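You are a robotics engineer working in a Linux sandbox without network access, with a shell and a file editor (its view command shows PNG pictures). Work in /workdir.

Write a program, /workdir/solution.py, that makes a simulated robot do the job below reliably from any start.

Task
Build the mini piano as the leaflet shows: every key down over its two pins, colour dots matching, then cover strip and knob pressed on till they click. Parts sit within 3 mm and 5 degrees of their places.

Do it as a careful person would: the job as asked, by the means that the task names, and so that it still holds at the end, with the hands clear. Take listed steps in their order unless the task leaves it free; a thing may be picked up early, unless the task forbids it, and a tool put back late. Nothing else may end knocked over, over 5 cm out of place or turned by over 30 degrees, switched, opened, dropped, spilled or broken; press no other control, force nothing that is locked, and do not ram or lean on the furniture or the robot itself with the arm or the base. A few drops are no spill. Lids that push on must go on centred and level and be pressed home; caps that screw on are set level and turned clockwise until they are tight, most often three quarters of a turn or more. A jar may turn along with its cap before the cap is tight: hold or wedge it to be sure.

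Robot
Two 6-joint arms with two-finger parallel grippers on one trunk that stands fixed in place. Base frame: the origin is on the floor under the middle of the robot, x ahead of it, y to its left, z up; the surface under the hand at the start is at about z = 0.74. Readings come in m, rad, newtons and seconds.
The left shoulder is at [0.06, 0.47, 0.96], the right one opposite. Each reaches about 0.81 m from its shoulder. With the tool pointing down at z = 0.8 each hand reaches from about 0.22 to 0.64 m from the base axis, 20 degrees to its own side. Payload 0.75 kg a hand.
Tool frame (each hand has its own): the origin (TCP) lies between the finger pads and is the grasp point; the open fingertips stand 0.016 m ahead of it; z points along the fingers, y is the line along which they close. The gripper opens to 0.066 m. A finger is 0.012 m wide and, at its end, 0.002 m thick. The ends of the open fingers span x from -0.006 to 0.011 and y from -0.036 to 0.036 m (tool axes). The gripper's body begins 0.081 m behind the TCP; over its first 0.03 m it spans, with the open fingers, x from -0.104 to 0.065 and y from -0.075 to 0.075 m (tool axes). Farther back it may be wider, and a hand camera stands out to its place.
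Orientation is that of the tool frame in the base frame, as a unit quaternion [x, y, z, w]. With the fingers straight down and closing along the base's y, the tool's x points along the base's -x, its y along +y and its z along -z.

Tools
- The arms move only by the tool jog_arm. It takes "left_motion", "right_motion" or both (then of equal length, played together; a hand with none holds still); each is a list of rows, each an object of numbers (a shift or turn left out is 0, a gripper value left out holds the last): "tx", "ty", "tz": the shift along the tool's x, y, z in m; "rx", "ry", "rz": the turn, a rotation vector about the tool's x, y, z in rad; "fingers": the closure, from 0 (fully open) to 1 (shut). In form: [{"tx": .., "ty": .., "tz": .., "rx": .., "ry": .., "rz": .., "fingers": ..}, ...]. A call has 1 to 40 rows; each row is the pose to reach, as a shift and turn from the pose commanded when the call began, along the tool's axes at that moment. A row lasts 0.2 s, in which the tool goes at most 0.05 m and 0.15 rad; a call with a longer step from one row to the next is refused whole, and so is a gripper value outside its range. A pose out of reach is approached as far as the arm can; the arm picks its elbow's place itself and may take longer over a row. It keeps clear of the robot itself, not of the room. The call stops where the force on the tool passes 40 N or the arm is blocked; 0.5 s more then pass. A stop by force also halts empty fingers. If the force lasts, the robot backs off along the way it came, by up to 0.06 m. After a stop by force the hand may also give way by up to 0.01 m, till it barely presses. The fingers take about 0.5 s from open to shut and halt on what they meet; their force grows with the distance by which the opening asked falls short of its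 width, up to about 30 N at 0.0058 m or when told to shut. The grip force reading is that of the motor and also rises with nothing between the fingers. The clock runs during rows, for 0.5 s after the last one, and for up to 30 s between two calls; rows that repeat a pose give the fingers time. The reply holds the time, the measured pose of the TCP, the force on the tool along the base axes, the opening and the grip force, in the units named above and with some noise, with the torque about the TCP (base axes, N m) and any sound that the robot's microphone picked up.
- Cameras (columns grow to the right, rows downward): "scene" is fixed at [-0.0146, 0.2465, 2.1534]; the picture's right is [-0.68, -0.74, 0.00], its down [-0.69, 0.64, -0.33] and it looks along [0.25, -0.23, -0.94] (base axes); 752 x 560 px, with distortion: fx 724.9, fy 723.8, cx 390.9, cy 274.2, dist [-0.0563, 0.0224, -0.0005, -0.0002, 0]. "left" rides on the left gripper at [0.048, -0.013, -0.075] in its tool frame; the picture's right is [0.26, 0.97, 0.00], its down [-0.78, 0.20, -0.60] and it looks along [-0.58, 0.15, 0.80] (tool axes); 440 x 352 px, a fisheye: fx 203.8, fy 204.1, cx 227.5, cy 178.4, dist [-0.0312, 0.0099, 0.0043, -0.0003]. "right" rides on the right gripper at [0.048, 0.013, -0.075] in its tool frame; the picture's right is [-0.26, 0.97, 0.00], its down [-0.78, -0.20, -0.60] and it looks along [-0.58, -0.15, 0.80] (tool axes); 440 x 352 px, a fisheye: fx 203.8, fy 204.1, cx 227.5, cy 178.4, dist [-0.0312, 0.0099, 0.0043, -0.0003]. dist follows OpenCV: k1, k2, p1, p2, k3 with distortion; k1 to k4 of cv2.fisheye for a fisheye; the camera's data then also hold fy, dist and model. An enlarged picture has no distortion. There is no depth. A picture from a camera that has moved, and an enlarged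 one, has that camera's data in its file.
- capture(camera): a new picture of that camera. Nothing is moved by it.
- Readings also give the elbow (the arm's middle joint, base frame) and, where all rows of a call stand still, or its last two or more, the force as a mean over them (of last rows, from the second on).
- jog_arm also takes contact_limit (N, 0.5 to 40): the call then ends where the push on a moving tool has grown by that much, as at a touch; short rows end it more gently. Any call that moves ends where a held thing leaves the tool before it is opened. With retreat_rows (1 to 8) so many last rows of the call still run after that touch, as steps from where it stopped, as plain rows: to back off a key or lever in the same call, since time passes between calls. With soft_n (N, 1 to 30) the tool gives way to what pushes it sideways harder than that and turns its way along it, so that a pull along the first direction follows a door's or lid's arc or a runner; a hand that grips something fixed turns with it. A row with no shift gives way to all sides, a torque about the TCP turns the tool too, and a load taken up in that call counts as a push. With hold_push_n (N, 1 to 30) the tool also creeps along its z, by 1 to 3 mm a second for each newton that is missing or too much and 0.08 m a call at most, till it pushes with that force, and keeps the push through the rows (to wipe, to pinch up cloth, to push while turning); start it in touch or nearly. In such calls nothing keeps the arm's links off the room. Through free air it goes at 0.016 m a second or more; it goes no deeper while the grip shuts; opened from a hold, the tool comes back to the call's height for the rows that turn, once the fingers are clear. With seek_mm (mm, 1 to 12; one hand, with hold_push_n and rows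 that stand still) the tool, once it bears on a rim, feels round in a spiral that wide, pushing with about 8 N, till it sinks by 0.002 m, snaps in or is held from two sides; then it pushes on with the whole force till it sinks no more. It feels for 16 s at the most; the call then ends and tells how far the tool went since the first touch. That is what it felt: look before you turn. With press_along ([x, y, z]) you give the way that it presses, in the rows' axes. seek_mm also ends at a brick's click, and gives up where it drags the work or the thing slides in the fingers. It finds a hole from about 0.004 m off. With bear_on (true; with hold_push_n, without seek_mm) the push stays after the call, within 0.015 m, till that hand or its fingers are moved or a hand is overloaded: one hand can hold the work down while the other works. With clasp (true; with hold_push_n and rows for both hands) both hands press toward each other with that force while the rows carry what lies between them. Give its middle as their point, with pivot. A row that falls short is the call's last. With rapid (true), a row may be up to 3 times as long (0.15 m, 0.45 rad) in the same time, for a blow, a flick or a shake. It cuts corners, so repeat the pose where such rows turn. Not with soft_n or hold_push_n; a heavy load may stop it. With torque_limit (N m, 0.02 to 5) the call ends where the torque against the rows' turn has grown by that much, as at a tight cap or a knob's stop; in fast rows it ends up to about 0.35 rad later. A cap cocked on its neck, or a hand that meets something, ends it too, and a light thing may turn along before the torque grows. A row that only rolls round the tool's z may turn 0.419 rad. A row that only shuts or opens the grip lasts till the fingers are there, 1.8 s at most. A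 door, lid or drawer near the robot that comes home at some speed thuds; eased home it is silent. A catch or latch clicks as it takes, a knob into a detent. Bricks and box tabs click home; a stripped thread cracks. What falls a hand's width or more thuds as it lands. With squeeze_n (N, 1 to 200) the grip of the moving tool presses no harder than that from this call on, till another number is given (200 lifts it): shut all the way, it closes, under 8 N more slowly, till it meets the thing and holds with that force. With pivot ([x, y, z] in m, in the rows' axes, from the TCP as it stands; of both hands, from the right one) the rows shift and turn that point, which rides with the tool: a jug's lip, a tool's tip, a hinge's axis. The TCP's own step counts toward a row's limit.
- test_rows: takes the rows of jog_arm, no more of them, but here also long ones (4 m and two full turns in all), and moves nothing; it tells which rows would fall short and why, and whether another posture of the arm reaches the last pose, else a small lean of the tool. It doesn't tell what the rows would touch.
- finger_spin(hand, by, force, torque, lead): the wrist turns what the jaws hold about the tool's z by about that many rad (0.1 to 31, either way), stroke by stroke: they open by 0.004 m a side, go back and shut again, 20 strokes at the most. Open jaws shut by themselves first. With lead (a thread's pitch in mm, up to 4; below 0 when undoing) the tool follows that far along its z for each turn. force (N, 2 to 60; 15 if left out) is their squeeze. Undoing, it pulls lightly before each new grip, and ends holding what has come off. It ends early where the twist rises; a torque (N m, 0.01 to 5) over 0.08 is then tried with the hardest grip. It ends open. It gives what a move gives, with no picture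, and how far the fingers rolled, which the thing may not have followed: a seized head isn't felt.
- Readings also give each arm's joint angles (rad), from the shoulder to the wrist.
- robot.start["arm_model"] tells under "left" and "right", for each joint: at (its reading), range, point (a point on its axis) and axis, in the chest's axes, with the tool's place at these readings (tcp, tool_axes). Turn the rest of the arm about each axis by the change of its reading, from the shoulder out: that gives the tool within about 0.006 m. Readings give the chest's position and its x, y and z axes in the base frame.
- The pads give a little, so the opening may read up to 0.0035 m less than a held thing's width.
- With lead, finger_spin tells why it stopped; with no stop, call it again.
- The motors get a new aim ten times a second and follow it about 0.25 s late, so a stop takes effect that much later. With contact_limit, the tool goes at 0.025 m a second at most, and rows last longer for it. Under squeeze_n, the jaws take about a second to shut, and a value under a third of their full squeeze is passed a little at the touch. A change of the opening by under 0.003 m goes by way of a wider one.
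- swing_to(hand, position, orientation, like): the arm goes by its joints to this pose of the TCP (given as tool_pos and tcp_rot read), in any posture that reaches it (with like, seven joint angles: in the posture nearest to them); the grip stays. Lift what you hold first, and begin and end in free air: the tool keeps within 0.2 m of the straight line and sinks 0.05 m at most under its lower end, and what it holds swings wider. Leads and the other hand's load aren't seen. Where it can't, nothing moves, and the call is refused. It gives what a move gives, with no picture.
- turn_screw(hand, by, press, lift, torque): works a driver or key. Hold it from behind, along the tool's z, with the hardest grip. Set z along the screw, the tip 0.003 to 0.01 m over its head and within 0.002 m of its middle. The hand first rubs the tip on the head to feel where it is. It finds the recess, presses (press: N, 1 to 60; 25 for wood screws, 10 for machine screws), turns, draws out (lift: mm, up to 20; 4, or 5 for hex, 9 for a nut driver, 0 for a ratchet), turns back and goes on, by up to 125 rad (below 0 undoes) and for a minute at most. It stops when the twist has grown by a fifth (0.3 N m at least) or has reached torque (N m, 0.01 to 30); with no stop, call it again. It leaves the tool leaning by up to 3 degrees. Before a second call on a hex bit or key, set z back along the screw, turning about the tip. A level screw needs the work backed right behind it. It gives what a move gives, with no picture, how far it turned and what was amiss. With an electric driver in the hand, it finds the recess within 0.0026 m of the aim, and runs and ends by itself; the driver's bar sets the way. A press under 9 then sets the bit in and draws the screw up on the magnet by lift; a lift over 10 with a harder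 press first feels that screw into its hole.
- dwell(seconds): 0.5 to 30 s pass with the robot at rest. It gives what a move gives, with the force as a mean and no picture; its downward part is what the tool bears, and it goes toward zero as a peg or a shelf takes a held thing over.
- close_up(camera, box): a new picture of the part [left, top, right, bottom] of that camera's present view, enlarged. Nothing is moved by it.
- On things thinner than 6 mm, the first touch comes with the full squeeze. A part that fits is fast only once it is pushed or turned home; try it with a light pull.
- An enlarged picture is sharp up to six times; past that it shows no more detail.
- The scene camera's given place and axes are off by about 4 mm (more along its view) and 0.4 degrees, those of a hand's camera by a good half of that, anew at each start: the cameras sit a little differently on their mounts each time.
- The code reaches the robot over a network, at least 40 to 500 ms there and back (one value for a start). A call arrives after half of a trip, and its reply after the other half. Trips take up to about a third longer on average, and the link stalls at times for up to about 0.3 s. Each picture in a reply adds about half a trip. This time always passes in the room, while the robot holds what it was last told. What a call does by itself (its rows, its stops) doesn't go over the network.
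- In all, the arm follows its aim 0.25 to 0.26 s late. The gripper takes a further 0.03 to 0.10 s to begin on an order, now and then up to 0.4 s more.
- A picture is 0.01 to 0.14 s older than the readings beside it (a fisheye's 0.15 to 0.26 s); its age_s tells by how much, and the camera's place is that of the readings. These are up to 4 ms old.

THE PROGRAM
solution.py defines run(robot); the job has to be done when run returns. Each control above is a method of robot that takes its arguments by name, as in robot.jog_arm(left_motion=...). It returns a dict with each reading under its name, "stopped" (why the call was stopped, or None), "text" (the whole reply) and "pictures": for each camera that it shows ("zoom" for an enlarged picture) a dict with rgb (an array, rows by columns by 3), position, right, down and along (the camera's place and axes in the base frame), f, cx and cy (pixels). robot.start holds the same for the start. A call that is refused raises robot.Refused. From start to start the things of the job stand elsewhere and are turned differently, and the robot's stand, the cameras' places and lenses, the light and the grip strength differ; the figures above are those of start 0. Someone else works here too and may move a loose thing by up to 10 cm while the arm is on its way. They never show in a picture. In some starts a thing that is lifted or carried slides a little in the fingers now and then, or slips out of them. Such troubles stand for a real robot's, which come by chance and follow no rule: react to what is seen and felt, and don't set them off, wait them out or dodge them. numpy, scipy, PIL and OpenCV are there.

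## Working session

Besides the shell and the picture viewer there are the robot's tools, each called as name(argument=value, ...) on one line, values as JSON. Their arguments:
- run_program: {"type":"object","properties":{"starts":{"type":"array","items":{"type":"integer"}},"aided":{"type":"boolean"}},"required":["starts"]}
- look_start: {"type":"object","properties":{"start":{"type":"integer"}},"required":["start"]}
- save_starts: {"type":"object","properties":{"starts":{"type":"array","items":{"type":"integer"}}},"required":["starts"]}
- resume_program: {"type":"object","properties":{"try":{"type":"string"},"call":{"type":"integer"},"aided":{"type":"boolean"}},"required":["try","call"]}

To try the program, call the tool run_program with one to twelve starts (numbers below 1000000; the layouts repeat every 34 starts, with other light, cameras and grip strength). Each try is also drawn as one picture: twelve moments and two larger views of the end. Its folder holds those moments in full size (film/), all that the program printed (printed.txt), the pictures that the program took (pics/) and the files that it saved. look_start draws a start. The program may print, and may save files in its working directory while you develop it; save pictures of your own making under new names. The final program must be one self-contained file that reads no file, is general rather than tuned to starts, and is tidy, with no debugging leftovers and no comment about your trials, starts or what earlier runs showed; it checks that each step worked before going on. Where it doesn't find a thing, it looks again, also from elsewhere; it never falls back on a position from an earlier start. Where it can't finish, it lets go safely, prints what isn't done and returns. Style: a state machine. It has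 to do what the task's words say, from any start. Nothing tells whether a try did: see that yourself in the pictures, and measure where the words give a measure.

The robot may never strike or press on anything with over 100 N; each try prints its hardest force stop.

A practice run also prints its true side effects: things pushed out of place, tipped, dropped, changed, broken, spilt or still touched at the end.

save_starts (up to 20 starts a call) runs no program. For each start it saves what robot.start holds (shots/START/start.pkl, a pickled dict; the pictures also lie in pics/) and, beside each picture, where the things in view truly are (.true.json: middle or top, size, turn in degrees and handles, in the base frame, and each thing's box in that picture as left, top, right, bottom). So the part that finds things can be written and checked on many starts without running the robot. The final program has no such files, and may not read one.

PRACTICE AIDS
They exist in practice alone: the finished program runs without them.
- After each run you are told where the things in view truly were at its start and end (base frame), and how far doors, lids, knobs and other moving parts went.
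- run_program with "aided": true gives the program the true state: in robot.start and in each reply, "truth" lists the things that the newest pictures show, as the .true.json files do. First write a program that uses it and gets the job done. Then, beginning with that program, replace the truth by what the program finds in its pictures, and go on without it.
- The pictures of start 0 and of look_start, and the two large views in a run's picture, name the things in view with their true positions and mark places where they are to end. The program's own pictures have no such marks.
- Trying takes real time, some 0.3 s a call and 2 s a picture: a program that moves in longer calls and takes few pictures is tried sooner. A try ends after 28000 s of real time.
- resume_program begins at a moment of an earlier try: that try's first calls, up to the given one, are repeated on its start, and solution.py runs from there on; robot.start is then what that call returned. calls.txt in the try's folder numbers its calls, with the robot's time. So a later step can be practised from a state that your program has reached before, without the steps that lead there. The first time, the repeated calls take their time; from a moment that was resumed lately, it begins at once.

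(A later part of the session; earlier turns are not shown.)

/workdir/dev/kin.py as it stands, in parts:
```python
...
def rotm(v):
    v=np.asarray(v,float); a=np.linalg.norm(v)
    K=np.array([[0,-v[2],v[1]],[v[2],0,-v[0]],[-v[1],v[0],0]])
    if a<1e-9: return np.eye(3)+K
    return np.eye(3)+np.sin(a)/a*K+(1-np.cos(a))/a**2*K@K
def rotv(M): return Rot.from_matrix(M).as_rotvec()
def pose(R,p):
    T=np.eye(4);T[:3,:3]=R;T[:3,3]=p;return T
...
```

View /workdir/tmp/a.png

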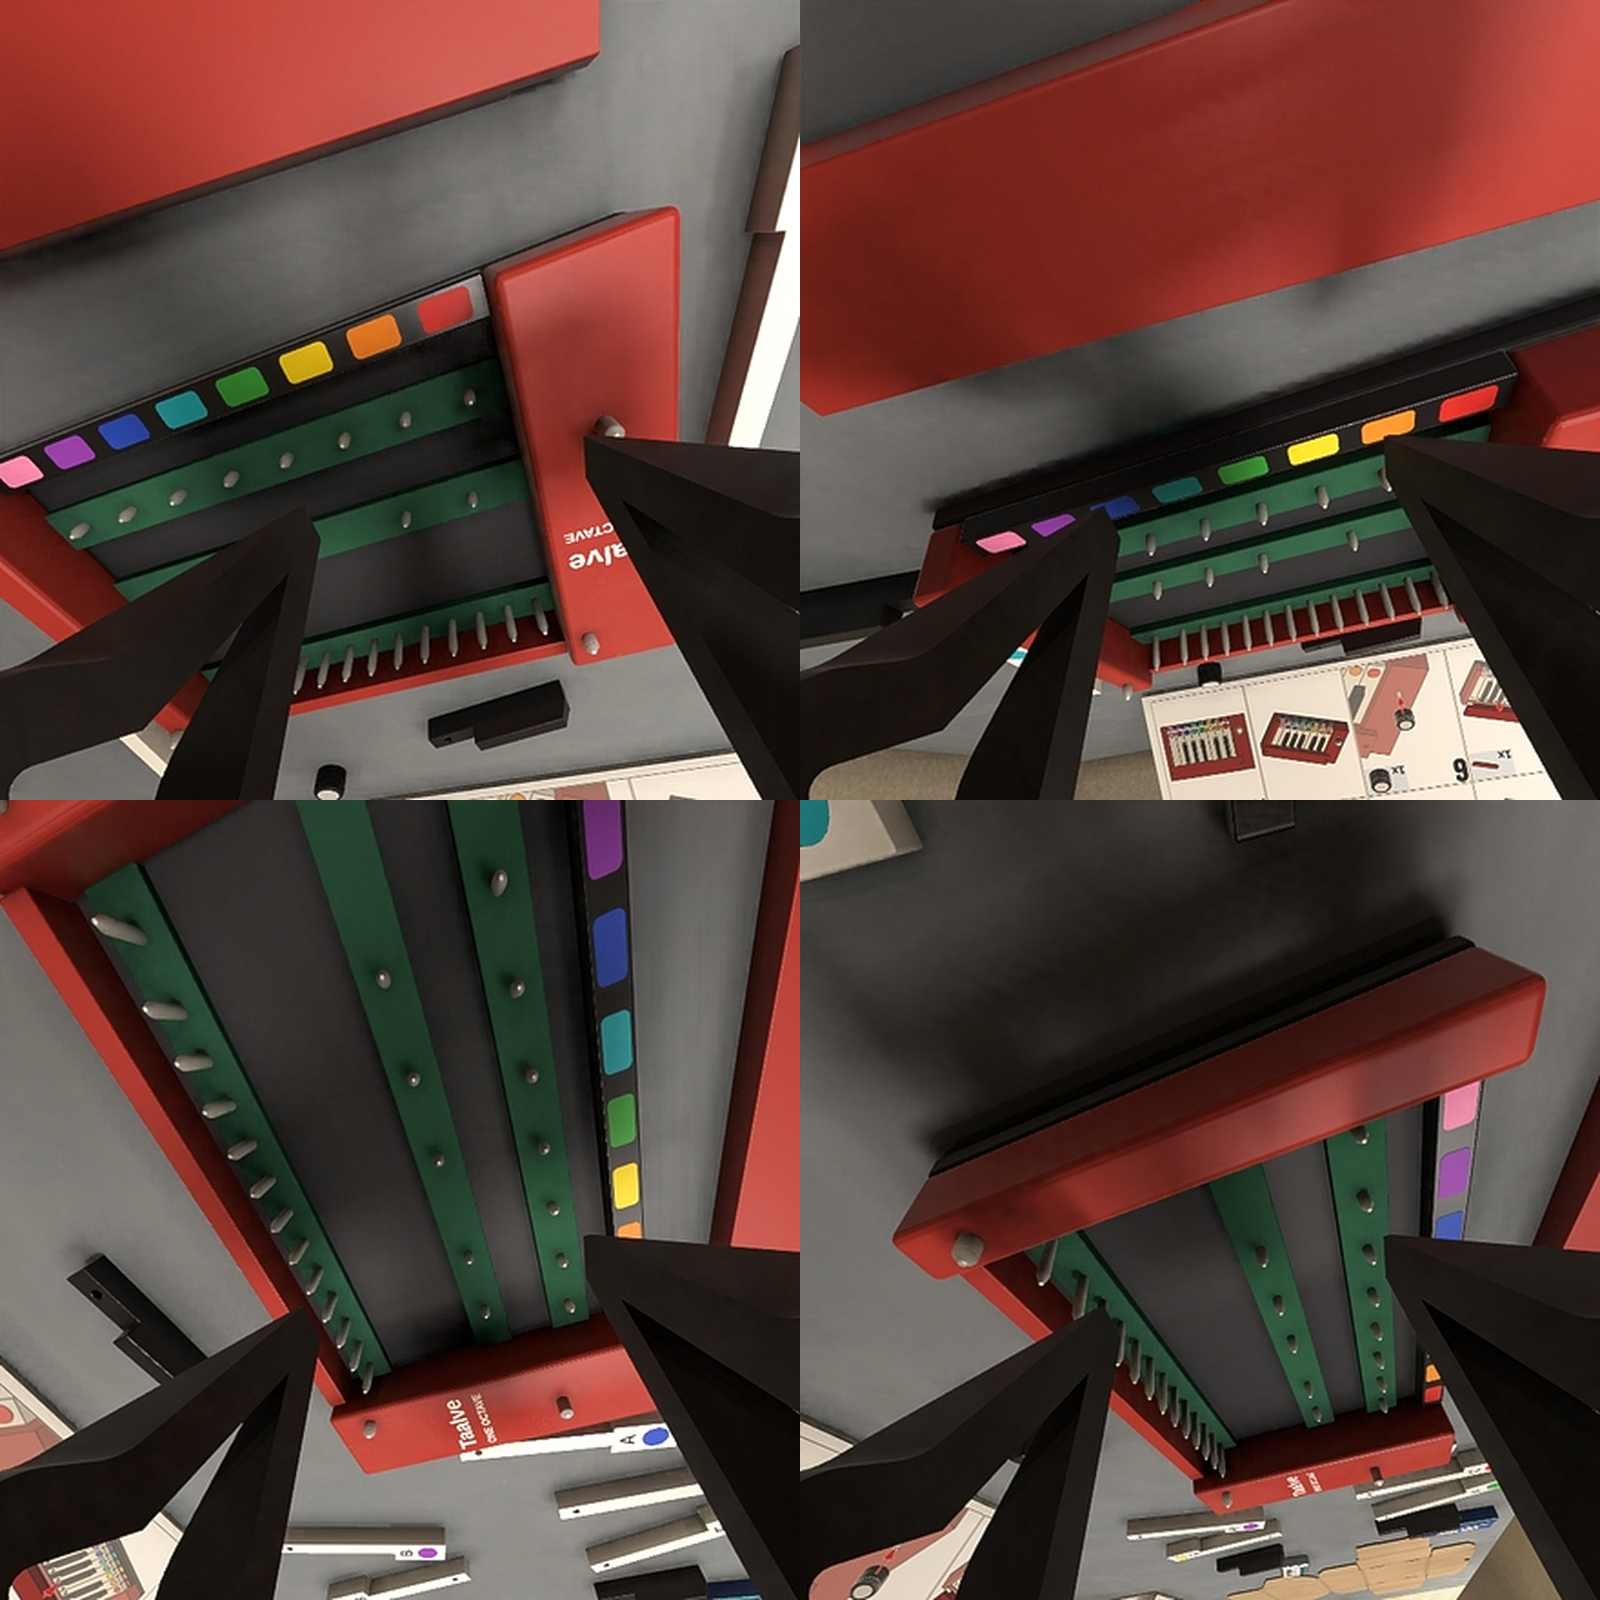

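```bash
cd /workdir; cat > dev/cam.py <<'E'
import numpy as np, cv2, json
from kin import *
class View:
    def __init__(s,p):
        s.rgb=p['rgb'];s.f=p['f'];s.fy=p.get('fy',s.f);s.cx=p['cx'];s.cy=p['cy'];s.model=p.get('model');s.dist=p.get('dist')
        R=np.c_[p['right'],p['down'],p['along']];U,_,V=np.linalg.svd(R)
        s.T=pose(U@V,p['position'])
    def pix(s,C):
        x,y,z=C[...,0],C[...,1],C[...,2];d=s.dist
        if s.model=='fisheye':
            r=np.hypot(x,y)+1e-12;t=np.arctan2(r,z);u=t*t
            k=t*(1+u*(d[0]+u*(d[1]+u*(d[2]+u*d[3]))))/r;a,b=x*k,y*k
        else:
            z=np.maximum(z,1e-4);a,b=x/z,y/z
            if s.model=='radial':
                u=a*a+b*b;k=1+u*(d[0]+u*(d[1]+u*d[4]))
                a,b=a*k+2*d[2]*a*b+d[3]*(u+2*a*a),b*k+d[2]*(u+2*b*b)+2*d[3]*a*b
        return np.stack([s.cx+s.f*a,s.cy+s.fy*b],-1)
    def project(s,P,T=None):
        T=s.T if T is None else T
        return s.pix((np.asarray(P,float)-T[:3,3])@T[:3,:3])
    def rays(s,uv):
        uv=np.asarray(uv,float);a=(uv[...,0]-s.cx)/s.f;b=(uv[...,1]-s.cy)/s.fy;d=s.dist
        if s.model=='fisheye':
            r=np.hypot(a,b)+1e-12;t=r.copy()
            for _ in range(8): u=t*t;t=r/(1+u*(d[0]+u*(d[1]+u*(d[2]+u*d[3]))))
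            return np.stack([np.sin(t)*a/r,np.sin(t)*b/r,np.cos(t)],-1)
        C=np.stack([a,b,np.ones_like(a)],-1)
        if s.model=='radial':
            for _ in range(8): C[...,:2]+=(uv-s.pix(C))/[s.f,s.fy]
        return C/np.linalg.norm(C,axis=-1,keepdims=True)
    def hit(s,uv,z,T=None):
        T=s.T if T is None else T
        d=s.rays(uv)@T[:3,:3].T
        return T[:3,3]+d*((z-T[2,3])/d[...,2])[...,None]
def load(path):
    p=json.load(open(path+'.json'));p['rgb']=cv2.imread(path+'.png')[:,:,::-1].copy();return View(p)
def save(path,rgb): cv2.imwrite(path,np.ascontiguousarray(rgb[:,:,::-1]))
E
cat > tmp/an2.py <<'E'
import sys; sys.path.insert(0,'dev')
from cam import *
np.set_printoptions(precision=1,suppress=True,linewidth=200)
P='runs/003_start4/pics/'
c=np.array([.463,-.132,.74])
def H(n,uv,z):
    v=load(P+n+'_zoom'); return ((v.hit(np.array(uv,float),.74+z/1e3)-c)*1e3)[:,:2]
# montage coords -> per-image
A=lambda L:[(u,v) for u,v in L]
B=lambda L:[(u-752,v) for u,v in L]
C=lambda L:[(u,v-561) for u,v in L]
D=lambda L:[(u-752,v-561) for u,v in L]
print('rear tips',H('009',A([(365,196),(430,207),(495,218),(560,228),(625,240),(689,251)]),38).T)
print('rear tips',H('011',B([(801,251),(863,261),(926,272),(988,283),(1050,294),(1112,304),(1174,315),(1261,329)]),38).T)
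print('mid',H('010',C([(378,595),(508,618),(698,651)]),26).T,H('012',D([(811,650),(935,671),(1060,692)]),26).T)
print('front',H('010',C([(304,761),(412,780),(521,799),(630,817),(738,836)]),26).T,H('012',D([(851,836),(961,855),(1070,874),(1179,893)]),26).T)
print('studs',H('009',A([(288,153)]),52),H('011',B([(1372,319)]),52),H('010',C([(137,647)]),55))
print('patch',H('010',C([(281,891),(389,910),(498,929),(608,948)]),22).T,H('012',D([(830,967),(940,986),(1049,1005),(1159,1024)]),22).T)
print('patchcorn',H('010',C([(249,864),(321,877),(313,918),(240,905),(228,855),(217,905)]),22).T)
print('cheekL',H('009',A([(131,44),(343,80)]),44).T,H('010',C([(-3,862),(211,898)]),44).T)
print('cheekR',H('011',B([(1340,231),(1416,243)]),44).T,H('012',D([(1232,1056),(1307,1068)]),44).T)
print('wall',H('009',A([(349,90),(343,127)]),40).T,H('011',B([(1334,239),(1329,276)]),40).T)
print('rails',H('009',A([(341,174),(325,254),(286,464),(271,544)]),18).T,H('010',C([(253,716),(238,797)]),18).T,H('012',D([(1243,867),(1229,947)]),18).T)
print('cover',H('013',[(42,136),(641,295),(614,407),(12,246),(47,196),(606,346)],18).T)
print('E key',H('015',[(373,78),(435,80),(430,185),(401,184),(379,441),(343,440),(400,115),(363,407)],16).T)
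print('B key',H('015',[(456,427),(513,334),(539,345),(674,124),(702,140),(511,456),(502,408),(671,159)],16).T)
print('C key',H('016',[(45,130),(515,302),(492,380),(19,205),(81,186),(462,327)],16).T)
print('black',H('015',[(93,89),(125,89),(106,119)],16).T,H('015',[(81,163),(110,163),(99,315),(71,314)],27).T)
E
python3 tmp/an2.py
```

```text
rear tips [[48.8 48.8 48.8 49.  48.8 48.7]
 [70.9 56.9 42.8 28.8 14.7  0.9]]
rear tips [[ 48.7  48.8  48.8  48.6  48.5  48.6  48.5  48.7]
 [  0.9 -12.5 -26.1 -39.5 -52.8 -66.2 -79.5 -98.2]]
mid [[-16.6 -16.7 -16.8]
 [ 56.8  28.6 -12.5]] [[-16.6 -16.6 -16.5]
 [-12.6 -39.4 -66.4]]
front [[-54.4 -54.5 -54.5 -54.4 -54.5]
 [ 66.   42.7  19.3  -4.1 -27.3]] [[-54.5 -54.5 -54.6 -54.7]
 [-27.5 -51.1 -74.5 -97.9]]
studs [[52.1 87.6]] [[  51.7 -119.5]] [[-40.3 102.6]]
patch [[-82.1 -82.1 -82.2 -82.2]
 [ 66.2  42.9  19.4  -4.2]] [[-82.3 -82.3 -82.4 -82.4]
 [-27.8 -51.4 -74.7 -98.3]]
patchcorn [[-77.6 -77.7 -86.6 -86.5 -76.4 -87.3]
 [ 73.9  58.3  58.5  74.2  78.6  79. ]]
cheekL [[ 71.7  71.6]
 [125.5  79.6]] [[-88.3 -88.1]
 [124.1  78.9]]
cheekR [[  71.1   71.3]
 [-110.9 -127.2]] [[ -88.4  -88.2]
 [-112.2 -127.9]]
wall [[70.6 62.4]
 [78.2 78.1]] [[  70.2   62. ]
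 [-110.4 -110.5]]
rails [[ 57.1  39.   -7.9 -25.6]
 [ 78.2  78.5  78.7  78.8]] [[-45.7 -63.4]
 [ 79.   79. ]] [[ -45.9  -63.3]
 [-111.2 -110.8]]
cover [[-122.1 -141.4 -182.1 -162.7 -143.  -161.4]
 [ 118.2 -103.9 -100.4  121.5  112.4  -94.3]]
E key [[195.8 198.8 159.8 158.4  64.1  62.3 183.7  75.3]
 [333.6 311.4 305.1 315.4 303.5 316.1 321.1 311.6]]
B key [[ 73.7 110.6 108.2 197.2 193.   66.7  83.3 184. ]
 [277.7 264.7 254.8 223.4 212.3 256.4 263.1 221.9]]
C key [[-137.8 -161.6 -183.1 -158.9 -151.  -170.6]
 [-155.8 -287.5 -284.  -151.8 -167.6 -274.2]]
black [[174.5 176.5 164.3]
 [432.1 420.7 424.9]] [[143.2 145.   89.6  88.3]
 [425.8 415.7 407.1 416.9]]
```

```bash
cd /workdir; cat > dev/track.py <<'E'
from cam import *
UP=np.array([0,0,1.])
LUM=np.ones(3)/3; RED=np.array([1,-.7,-.3]); GREEN=np.array([-.8,1,-.2])
COL=np.array([[180,55,50],[225,128,52],[225,190,48],[68,140,68],[58,152,152],[58,75,155],[130,65,148],[210,112,138]],float)
HUE=COL-COL.mean(1,keepdims=True); HUE/=np.linalg.norm(HUE,axis=1,keepdims=True)
def unit(v): return v/(np.linalg.norm(v,axis=-1,keepdims=True)+1e-12)
class Shape:
    """rows: point(3) tangent(3) face(3) other(3) weight(3) radius(1)"""
    def __init__(s): s.E=np.zeros((0,16)); s.solids=[]
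    def add(s,P,t,face,other,w,r=0):
        P=np.atleast_2d(P); s.E=np.r_[s.E,np.hstack([np.broadcast_to(np.asarray(a,float),(len(P),k)) for a,k in ((P,3),(t,3),(face,3),(other,3),(w,3),(r,1))])]
    def line(s,a,b,n,face,other,w,r=0):
        a,b=np.array(a,float),np.array(b,float);k=(np.arange(n)[:,None]+.5)/n
        s.add(a+(b-a)*k,unit(b-a),face,other,w,r)
    def ring(s,c,R,n,w):
        a=np.arange(n)*2*np.pi/n;z=0*a
        s.add(np.array(c)+R*np.c_[np.cos(a),np.sin(a),z],np.c_[-np.sin(a),np.cos(a),z],UP,0,w)
    def outline(s,xy,z,ns,w):
        for a,b,n in zip(xy,np.roll(xy,-1,0),ns):
            if n: s.line([*a,z],[*b,z],n,UP,0,w)
    def rod(s,x,y,z0,z1,r,n,w):
        s.line([x,y,z0],[x,y,z1],n,0,0,w,r); s.line([x,y,z1],[x,y,z0],n,0,0,w,r)
    def box(s,lo,hi):
        s.solids.append(np.r_[np.c_[np.eye(3),-np.array(hi)],np.c_[-np.eye(3),np.array(lo)]])
    def prism(s,xy,z0,z1,ns,nv,w,r=0,bottom=True):
        xy=np.array(xy,float);N=len(xy)
        nor=[np.cross(unit(np.r_[xy[(i+1)%N]-xy[i],0]),UP) for i in range(N)]
        for i in range(N):
            a,b=xy[i],xy[(i+1)%N]
            es=[([*a,z1],[*b,z1],ns[i],UP,nor[i]),([*b,z0],[*b,z1],nv,nor[i],nor[(i+1)%N])]
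            if bottom: es.append(([*a,z0],[*b,z0],ns[i],nor[i],-UP))
            for p,q,n,f,o in es:
                if n: s.line(p,q,n,f,o,w,r); s.line(q,p,n,o,f,w,r)
def hidden(P,eye,solids,slack=.0012):
    d=unit(eye-P);P=P+d*slack;L=np.linalg.norm(eye-P,axis=1);out=np.zeros(len(P),bool)
    for H in solids:
        a=P@H[:,:3].T+H[:,3];b=d@H[:,:3].T;b[np.abs(b)<1e-9]=1e-9;t=-a/b
        out|=np.maximum(np.where(b<0,t,0).max(1),0)<np.minimum(np.where(b>0,t,9).min(1),L)
    return out
def moved(solids,T): return [H@inv(T) for H in solids]
def edge_points(E,eye):
    v=unit(eye-E[:,:3]);m=unit(np.cross(E[:,3:6],v));return E[:,:3]+E[:,15:]*m,m,v
def visible(view,sh,T,solids=(),margin=3):
    """T: object in camera. solids in camera frame."""
    eye=inv(T)[:3,3];E=sh.E;P,m,v=edge_points(E,eye)
    f=(E[:,6:9]*v).sum(1);o=(E[:,9:12]*v).sum(1)
    ok=((f>.08)|~E[:,6:9].any(1))&(o<=0)&(np.abs((E[:,3:6]*v).sum(1))<.93)
    C=P@T[:3,:3].T+T[:3,3];uv=view.pix(C);h,w=view.rgb.shape[:2]
    ok&=(uv[:,0]>margin)&(uv[:,0]<w-1-margin)&(uv[:,1]>margin)&(uv[:,1]<h-1-margin)&(C[:,2]>.01)
    if view.model=='fisheye': ok&=np.hypot(uv[:,0]-view.cx,uv[:,1]-view.cy)<view.f*1.06-margin
    i=np.nonzero(ok)[0]
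    px=np.linalg.norm(C[i],axis=1,keepdims=True)/view.f
    oc=moved(solids,inv(T))
    hid=hidden(P[i]+m[i]*.0004,eye,sh.solids)|hidden(P[i]+m[i]*px*2,eye,oc)|hidden(P[i]-m[i]*px*2,eye,oc)
    return i[~hid]
def image_edges(view,E,T):
    P,m,v=edge_points(E,inv(T)[:3,3]);g=lambda P:view.pix(P@T[:3,:3].T+T[:3,3])
    uv=g(P);t=unit(g(P+1e-4*E[:,3:6])-uv);n=np.c_[-t[:,1],t[:,0]]
    n*=np.sign(((g(P+1e-4*m)-uv)*n).sum(1))[:,None]
    return uv,n,P
def sample(img,uv):
    return cv2.remap(img,uv[...,0].astype(np.float32),uv[...,1].astype(np.float32),cv2.INTER_LINEAR,borderMode=cv2.BORDER_REPLICATE)
def search(view,uv,n,w,reach):
    if not hasattr(view,'soft'): view.soft=cv2.GaussianBlur(view.rgb.astype(np.float32),(0,0),.7)
    k=np.arange(-2*int(reach+2),2*int(reach+2)+1)*.5
    I=sample(view.soft,uv[:,None]+n[:,None]*k[:,None])
    f=(I*w[:,None]).sum(2);d=f[:,:-4]-f[:,4:];k=k[2:-2]
    rel=d/(I.max(2)[:,:-4]/2+I.max(2)[:,4:]/2+12)
    peak=(d[:,1:-1]>=d[:,:-2])&(d[:,1:-1]>d[:,2:])
    s=np.minimum(rel[:,1:-1],.4)*peak*np.exp(-.5*(k[1:-1]/reach)**2*2)
    j=s.argmax(1);r=np.arange(len(j));a,b,c=d[r,j],d[r,j+1],d[r,j+2]
    off=k[j+1]+.25*(a-c)/np.minimum(a-2*b+c,-1e-6)
    return off,np.clip((rel[r,j+1]*peak[r,j]-.04)/.12,0,1)
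def nudge(T,x): return T@pose(rotm(x[3:]),x[:3])
def refine(view,sh,T,solids=(),reaches=(8,5,3,2,2),prior=None,sig=None):
    """prior sigmas in object axes"""
    T0=T if prior is None else prior
    W=np.diag(1/np.array(sig if sig is not None else [.05]*3+[.3]*3))
    for reach in reaches:
        i=visible(view,sh,T,solids)
        if len(i)<8: return T,dict(n=0,good=0,rms=9,i=i)
        E=sh.E[i];uv,n,P=image_edges(view,E,T);off,q=search(view,uv,n,E[:,12:15],reach)
        g=lambda T:((view.pix(P@T[:3,:3].T+T[:3,3])-uv)*n).sum(1)
        J=np.stack([g(nudge(T,1e-5*e))/1e-5 for e in np.eye(6)],1)
        D=inv(T0)@T;x0=np.r_[D[:3,3],rotv(D[:3,:3])];x=np.zeros(6)
        for c in (reach,reach*.6,reach*.35,reach*.25):
            r=off-J@x;w=q/(1+(r/c)**2)**2/.6**2
            H=J.T@(J*w[:,None])+W@W
            x=np.linalg.solve(H,J.T@(w*off)-W@W@x0)
        T=nudge(T,x)
    r=off-J@x;good=(np.abs(r)<1)&(q>.2)
    return T,dict(n=len(i),good=good.mean(),rms=np.sqrt(np.mean(r[good]**2)) if good.any() else 9,i=i,found=uv+n*off[:,None],nor=n,q=q,r=r,cov=np.linalg.inv(H))
def coarse(view,sh,T,solids=(),span=32,rolls=(-.1,-.07,-.035,0,.035,.07,.1)):
    """turn the camera until the outlines fit best"""
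    i=visible(view,sh,T,solids);E=sh.E[i][::max(1,len(i)//250)]
    img=cv2.GaussianBlur(view.rgb.astype(np.float32),(0,0),1.5);img=img/(img.max(2,keepdims=True)*.5+40)
    uv,n,P=image_edges(view,E,T);C=P@T[:3,:3].T+T[:3,3];mid=unit(unit(C).mean(0))
    a=unit(np.cross(mid,[0,1,0]));b=np.cross(mid,a);g=np.arange(-span,span+1,2.5)/view.f
    R=Rot.from_rotvec([u*a+v*b+w*mid for u in g for v in g for w in rolls]).as_matrix()
    U=view.pix(np.einsum('kij,nj->kni',R,C))
    s=np.clip(((sample(img,U-2*n)-sample(img,U+2*n))*E[:,12:15]).sum(2),-.3,.3).mean(1)
    return pose(R[s.argmax()],[0,0,0])@T,s.max()
def draw(view,items,scale=2):
    im=cv2.resize(view.rgb,None,fx=scale,fy=scale,interpolation=cv2.INTER_CUBIC)
    for sh,T,inf in items:
        if not len(inf['i']): continue
        uv,n,P=image_edges(view,sh.E[inf['i']],T)
        for k,u in enumerate(uv):
            ok='r' in inf and abs(inf['r'][k])<1 and inf['q'][k]>.2
            cv2.circle(im,tuple(np.round(((u+.5)*scale-.5)*8).astype(int)),8,(0,255,255) if ok else (255,0,255),-1,cv2.LINE_AA,3)
    return im
E
cat > dev/geo.py <<'E'
from track import *
from scipy.spatial import ConvexHull
G=dict(zr=18,zp=22,zc=44,zw=40,xm=-65.4,xf=-103.2,xp=-131,pl=4.5,pw=7.9,rw=9,xr=0,xb=22.8,xa=-137,yi=95,yl=141,yr=-111,xw0=13.5,xw1=21.8,rp=2,xs=3.3,ys=103.5,xk=-89,yk=118.3,rs=3,rk=3,xmr=-65.4,xfr=-103.2,rc=2)
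WY=82.25-23.5*np.arange(8)
RY=np.r_[94-14.1*(np.arange(5)+.5),23.5-94/7*(np.arange(7)+.5),-82.25]
def frame(g):
    s=Shape();g=type('o',(),{k:v/1e3 for k,v in g.items()})
    rect=lambda x0,x1,y0,y1:np.array([[x0,y0],[x1,y0],[x1,y1],[x0,y1]])
    for y,h in zip(WY/1e3,HUE):
        for a,b,n in (((g.xp-g.pl,y+.0055),(g.xp-g.pl,y-.0055),4),((g.xp+g.pl,y-.0055),(g.xp+g.pl,y+.0055),4),((g.xp-.0025,y-g.pw),(g.xp+.0025,y-g.pw),3),((g.xp+.0025,y+g.pw),(g.xp-.0025,y+g.pw),3)):
            s.line([*a,g.zp],[*b,g.zp],n,UP,0,h)
    for x in (g.xr,g.xmr,g.xfr):
        s.line([x-g.rw,.09,g.zr],[x-g.rw,-.09,g.zr],16,UP,[-1,0,0],GREEN*2);s.line([x+g.rw,-.09,g.zr],[x+g.rw,.09,g.zr],16,UP,[1,0,0],GREEN*2)
    r=g.rc
    for y0,y1,n in ((g.yi,g.yl,6),(g.yr,-g.yi,2)):
        s.prism(rect(g.xa+r,g.xb-r,y0+r,y1-r),.015,g.zc-r,[22,n,22,n],4,RED,r,False)
        s.box([g.xa+.0005,y0+.0005,0],[g.xb-.0005,y1-.0005,g.zc-.0005])
    s.line([g.xw1,-.092,g.zw],[g.xw1,.092,g.zw],24,UP,[1,0,0],RED);s.line([g.xw0,.092,g.zw],[g.xw0,-.092,g.zw],24,UP,[-1,0,0],RED)
    s.box([g.xw0,-g.yi,0],[g.xw1,g.yi,g.zw]);s.box([g.xp-.005,-g.yi,0],[g.xp+.005,g.yi,g.zp-.0002])
    PIN=np.array([1,-.2,.3])
    for y in RY/1e3: s.rod(0,y,g.zr+.002,g.zr+.012,g.rp,3,PIN)
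    for y in RY[[1,3,6,8,10]]/1e3: s.rod(g.xm,y,g.zr+.001,g.zr+.004,g.rp,2,PIN)
    for y in WY/1e3: s.rod(g.xf,y,g.zr+.001,g.zr+.004,g.rp,2,PIN)
    for x,y,r in ((g.xs,g.ys,g.rs),(g.xs,-g.ys,g.rs),(g.xk,g.yk,g.rk)): s.rod(x,y,g.zc+.001,g.zc+.006,r,3,-RED)
    return s
def camera_mount(side):
    k=1 if side=='right' else -1
    R=np.c_[[-.26*k,.97,0],[-.78,-.2*k,-.6],[-.58,-.15*k,.8]];U,_,V=np.linalg.svd(R)
    return pose(U@V,[.048,.013*k,-.075])
def fingers(width):
    out=[]
    for k in (1,-1):
        P=[(x,k*(width/2+y),z) for z,xs,ys in ((.018,(-.007,.011),(-.001,.004)),(-.04,(-.016,.02),(-.001,.034)),(-.075,(-.02,.03),(-.001,.04))) for x in xs for y in ys]
        out.append(np.unique(ConvexHull(P).equations.round(6),axis=0))
    return out
E
cat > tmp/an3.py <<'E'
import sys,glob; sys.path.insert(0,'dev')
from geo import *
np.set_printoptions(precision=2,suppress=True,linewidth=200)
sh=frame(G);out=[];ims=[]
for st,c in ((4,[.463,-.132]),(2,[.413,-.232]),(6,[.463,-.182])):
    F=pose(np.eye(3),[c[0]+.057,c[1]-.015,.74])
    for f in sorted(glob.glob(f'runs/005_start{st}/pics/*_right.png'))[1:]:
        v=load(f[:-4]);oc=moved(fingers(.066),inv(camera_mount('right')))
        T,s=coarse(v,sh,inv(v.T)@F,oc)
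        T,inf=refine(v,sh,T,oc,reaches=(8,8,5,5,3,2,2))
        D=F@inv(T)
        print(f[-22:],round(s,2),inf['n'],round(inf['good'],2),round(inf['rms'],2),(D[:3,3]-v.T[:3,3])*1e3,np.degrees(rotv(D[:3,:3]@v.T[:3,:3].T)))
        ims.append(draw(v,[(sh,T,inf)]));out.append((f[:-4],T))
pickle.dump(out,open('tmp/fits.pkl','wb'))
save('tmp/a.png',np.vstack([np.hstack(ims[1:3]),np.hstack(ims[4:6])]))
E
time python3 tmp/an3.py
```

```text
rt4/pics/008_right.png 0.29 314 0.91 0.29 [-4.15  2.65 -2.17] [ 1.42 -1.07 -3.57]
rt4/pics/011_right.png 0.26 288 0.89 0.31 [-9.36  3.67 -3.67] [ 1.48 -3.2  -3.56]
rt4/pics/015_right.png 0.26 250 0.87 0.39 [-3.49  3.03 -3.  ] [ 1.36 -1.56 -3.71]
rt4/pics/018_right.png 0.28 197 0.88 0.33 [-3.3   3.09 -1.59] [ 1.24 -1.2  -3.59]
rt4/pics/022_right.png 0.23 245 0.78 0.33 [-7.26  4.45 -7.08] [ 3.05 -2.31 -3.04]
rt4/pics/027_right.png 0.25 269 0.81 0.38 [-3.96  0.1  -2.62] [ 1.45 -1.03 -3.58]
rt4/pics/030_right.png 0.21 280 0.54 0.53 [-1.58  0.11  0.56] [ 0.3  -0.77 -3.56]
rt2/pics/008_right.png 0.29 316 0.9 0.26 [ 0.23 -2.64  0.17] [-1.99  0.3   3.24]
rt2/pics/011_right.png 0.27 285 0.89 0.36 [-5.71 -3.13 -1.28] [-2.04 -2.38  3.44]
rt2/pics/014_right.png 0.27 253 0.86 0.38 [ 0.07 -2.56 -0.01] [-1.48  0.18  3.63]
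rt2/pics/018_right.png 0.28 184 0.84 0.34 [ 0.23 -2.74  0.59] [-1.85  0.36  3.4 ]
rt2/pics/021_right.png 0.23 292 0.86 0.33 [-0.95 -3.45 -6.  ] [-2.77 -3.22  2.96]
rt2/pics/026_right.png 0.26 265 0.8 0.37 [ 4.31 -2.14  1.96] [-1.81  0.39  3.14]
rt2/pics/030_right.png 0.19 323 0.65 0.39 [4.55 0.65 1.35] [-1.24  0.35  4.27]
rt6/pics/008_right.png 0.28 314 0.91 0.34 [-2.08  2.34 -1.02] [ 2.59 -0.46 -2.23]
rt6/pics/011_right.png 0.27 281 0.9 0.37 [-8.46  2.5  -2.28] [ 2.44 -2.78 -2.43]
rt6/pics/014_right.png 0.26 252 0.88 0.42 [-2.51  2.79 -1.23] [ 2.39 -1.3  -3.05]
rt6/pics/018_right.png 0.27 199 0.83 0.35 [-1.86  1.59 -0.22] [ 2.54 -0.57 -2.51]
rt6/pics/021_right.png 0.22 247 0.82 0.43 [-7.4   1.61 -6.08] [ 3.05 -1.17 -2.52]
rt6/pics/026_right.png 0.27 268 0.86 0.47 [-6.63 -0.72 -1.16] [ 2.15 -1.42 -2.66]
rt6/pics/029_right.png 0.19 277 0.56 0.48 [-3.91 -3.53  1.28] [ 1.55 -2.   -3.34]
real	0m17.263s
user	0m14.889s
sys	0m2.875s
```

View /workdir/tmp/a.png

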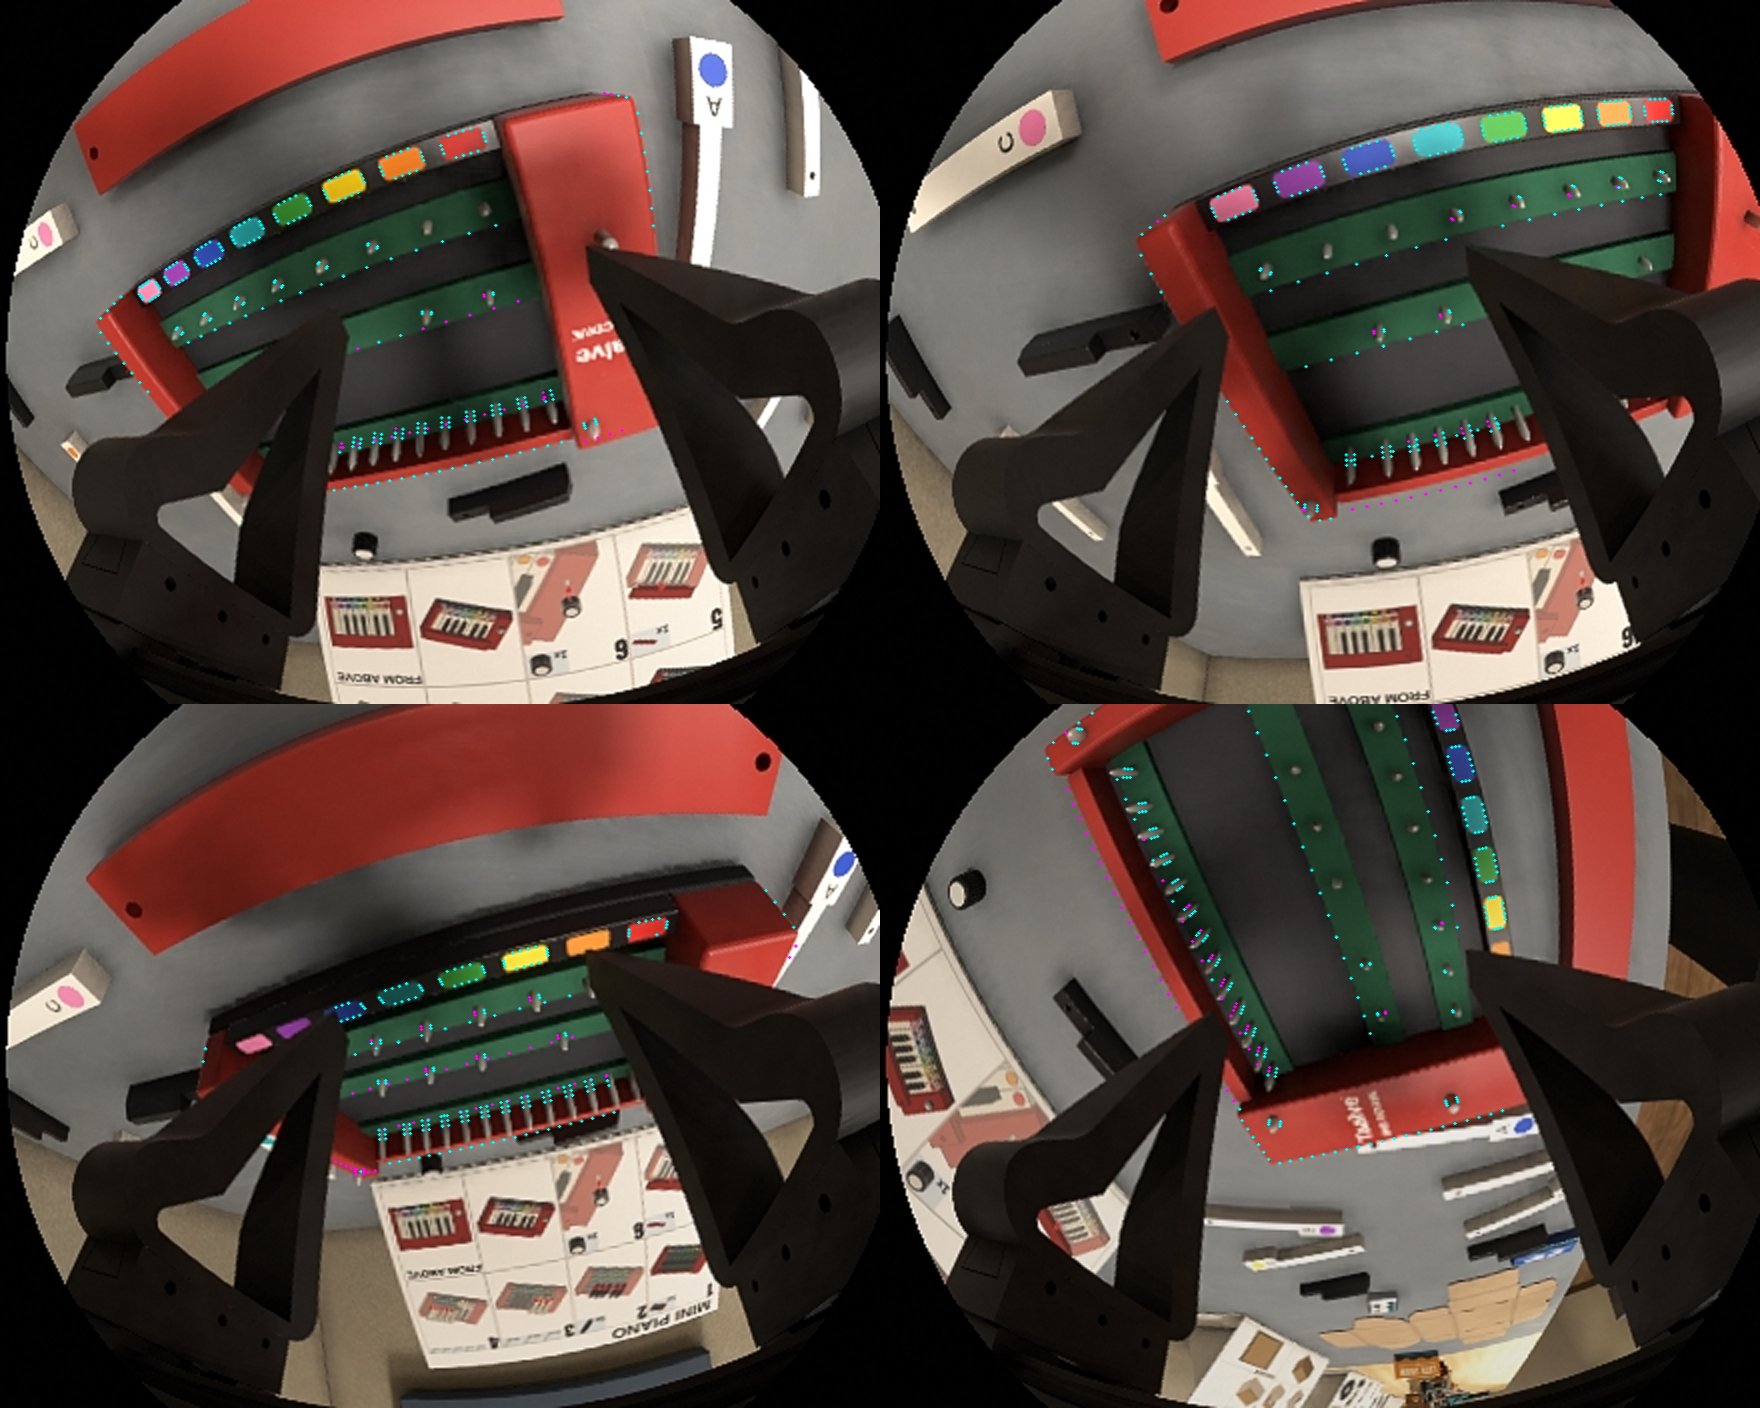

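```bash
cd /workdir; cat > dev/ba.py <<'E'
from geo import *
def bundle(build,g,free,views,iters=(6,4,3,2,2,2),verbose=True):
    """views: list of [view,T,solids]"""
    g=dict(g)
    for reach in iters:
        sh=build(g);ds=[build({**g,k:g[k]+.02}) for k in free]
        H=np.eye(len(free))*.05;b=np.zeros(len(free));st=[]
        for it in views:
            v,T,oc=it;T,inf=refine(v,sh,T,oc,reaches=(reach,reach));it[1]=T
            if inf['n']<20: continue
            i=inf['i'];uv,n,P=image_edges(v,sh.E[i],T);r=((inf['found']-uv)*n).sum(1)
            w=inf['q']/(1+(r/(reach*.4))**2)**2
            Jp=np.stack([((v.pix(P@(U:=nudge(T,1e-5*e))[:3,:3].T+U[:3,3])-uv)*n).sum(1)/1e-5 for e in np.eye(6)],1)
            Jg=np.stack([((image_edges(v,d.E[i],T)[0]-uv)*n).sum(1)/.02 for d in ds],1)
            A=Jp.T@(Jp*w[:,None])+np.eye(6)*10;B=Jp.T@(Jg*w[:,None]);X=np.linalg.solve(A,B)
            H+=Jg.T@(Jg*w[:,None])-B.T@X;b+=Jg.T@(w*r)-X.T@(Jp.T@(w*r));st.append((inf['good'],inf['rms']))
        d=np.linalg.solve(H,b)
        for k,x in zip(free,d): g[k]+=float(x)
        if verbose: print(reach,np.mean(st,0))
    sd=.3*np.sqrt(np.diag(np.linalg.inv(H)))
    print(', '.join(f'{k}={g[k]:.2f}({s:.2f})' for k,s in zip(free,sd)))
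    return g
E
cat > tmp/an4.py <<'E'
import sys,glob; sys.path.insert(0,'dev')
from ba import *
np.set_printoptions(precision=2,suppress=True,linewidth=200)
views=[];oc=moved(fingers(.066),inv(camera_mount('right')))
for f,T in pickle.load(open('tmp/fits.pkl','rb')):
    views.append([load(f),T,oc]); n=int(f[-9:-6])+1
    views.append([load(f[:-9]+f'{n:03d}_zoom'),T,oc])
free=[k for k in G if k not in('zp',)]
g=bundle(frame,G,free,views,iters=(8,6,5,4,3,2,2))
pickle.dump((g,[(v[1]) for v in views]),open('tmp/ba1.pkl','wb'))
sh=frame(g);ims=[]
for k in (3,9,11,13):
    v,T,oc=views[k];T,inf=refine(v,sh,T,oc,reaches=(2,));ims.append(draw(v,[(sh,T,inf)],1.6))
save('tmp/a.png',np.vstack([np.hstack(ims[:2]),np.hstack(ims[2:])]))
E
time python3 tmp/an4.py
```

```text
Traceback (most recent call last):
  File "/workdir/tmp/an4.py", line 7, in <module>
    views.append([load(f[:-9]+f'{n:03d}_zoom'),T,oc])
                  ~~~~^^^^^^^^^^^^^^^^^^^^^^^^
  File "/workdir/dev/cam.py", line 37, in load
    p=json.load(open(path+'.json'));p['rgb']=cv2.imread(path+'.png')[:,:,::-1].copy();return View(p)
                ~~~~^^^^^^^^^^^^^^
FileNotFoundError: [Errno 2] No such file or directory: 'runs/005_start6/pics/030_zoom.json'

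real	0m1.495s
user	0m1.522s
sys	0m0.184s
```

View /workdir/tmp/a.png

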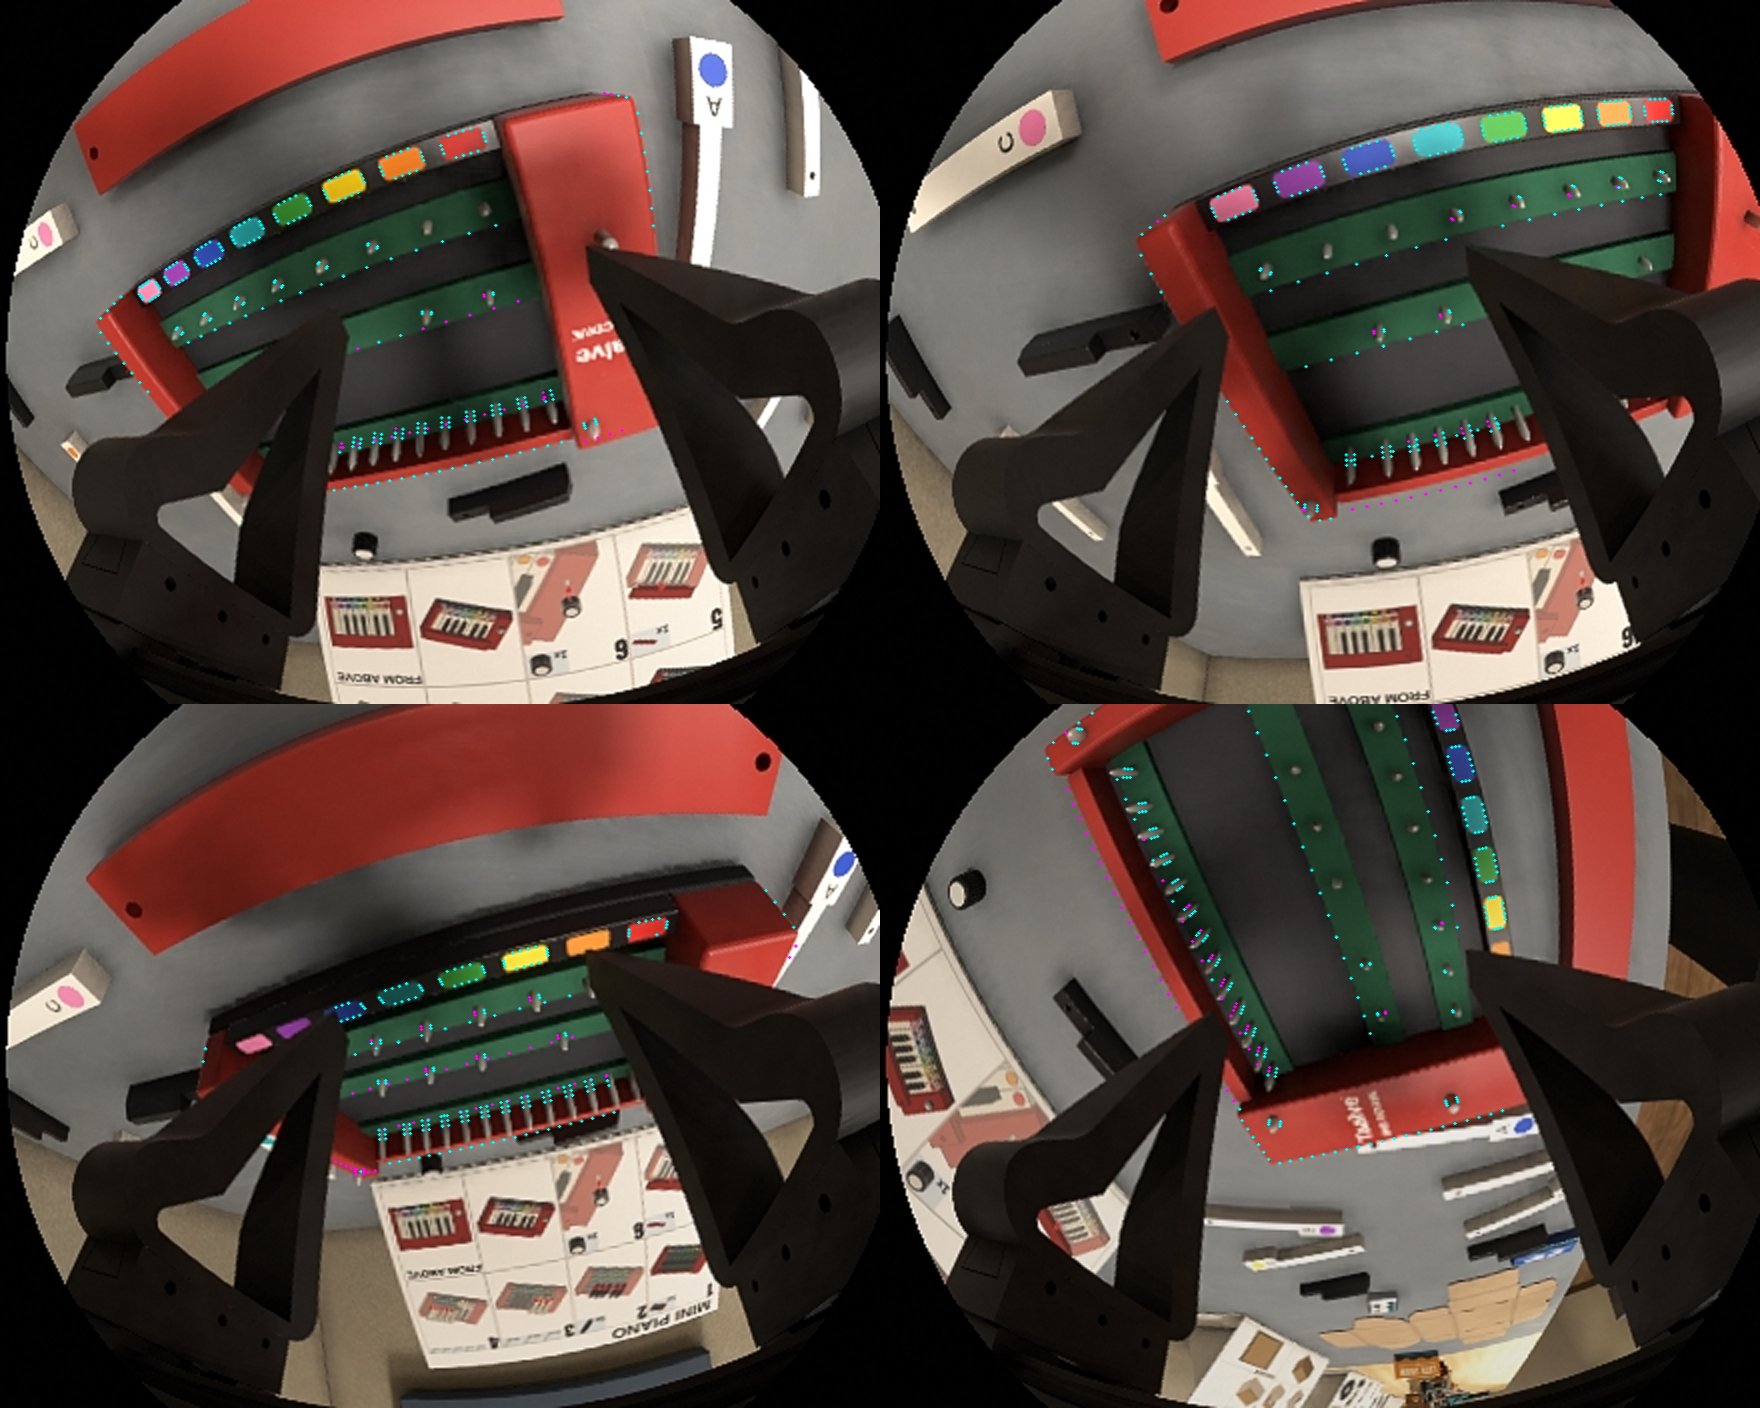

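```bash
cd /workdir; sed -i "s|views.append(\[load(f\[:-9\]+f'{n:03d}_zoom'),T,oc\])|views.append([load([z for z in sorted(glob.glob(f[:-9]+'*_zoom.png')) if int(z[-12:-9])>=n][0][:-4]),T,oc])|" tmp/an4.py; time python3 tmp/an4.py
```

```text
8 [0.78 0.42]
6 [0.92 0.3 ]
5 [0.93 0.3 ]
4 [0.93 0.31]
3 [0.93 0.3 ]
2 [0.92 0.3 ]
2 [0.92 0.29]
zr=16.35(0.04), zc=42.72(0.07), zw=32.96(0.08), xm=-64.67(0.03), xf=-102.47(0.03), xp=-130.01(0.02), pl=4.57(0.00), pw=8.08(0.01), rw=8.87(0.01), xr=1.59(0.05), xb=24.67(0.07), xa=-135.93(0.05), yi=95.96(0.06), yl=141.43(0.07), yr=-111.93(0.06), xw0=13.50(1.34), xw1=24.47(0.07), rp=1.65(0.01), xs=5.26(0.04), ys=104.18(0.03), xk=-88.01(0.03), yk=119.61(0.19), rs=2.97(0.02), rk=2.85(0.03), xmr=-64.11(0.02), xfr=-102.19(0.02), rc=2.15(0.20)
real	0m14.175s
user	0m13.838s
sys	0m0.580s
```

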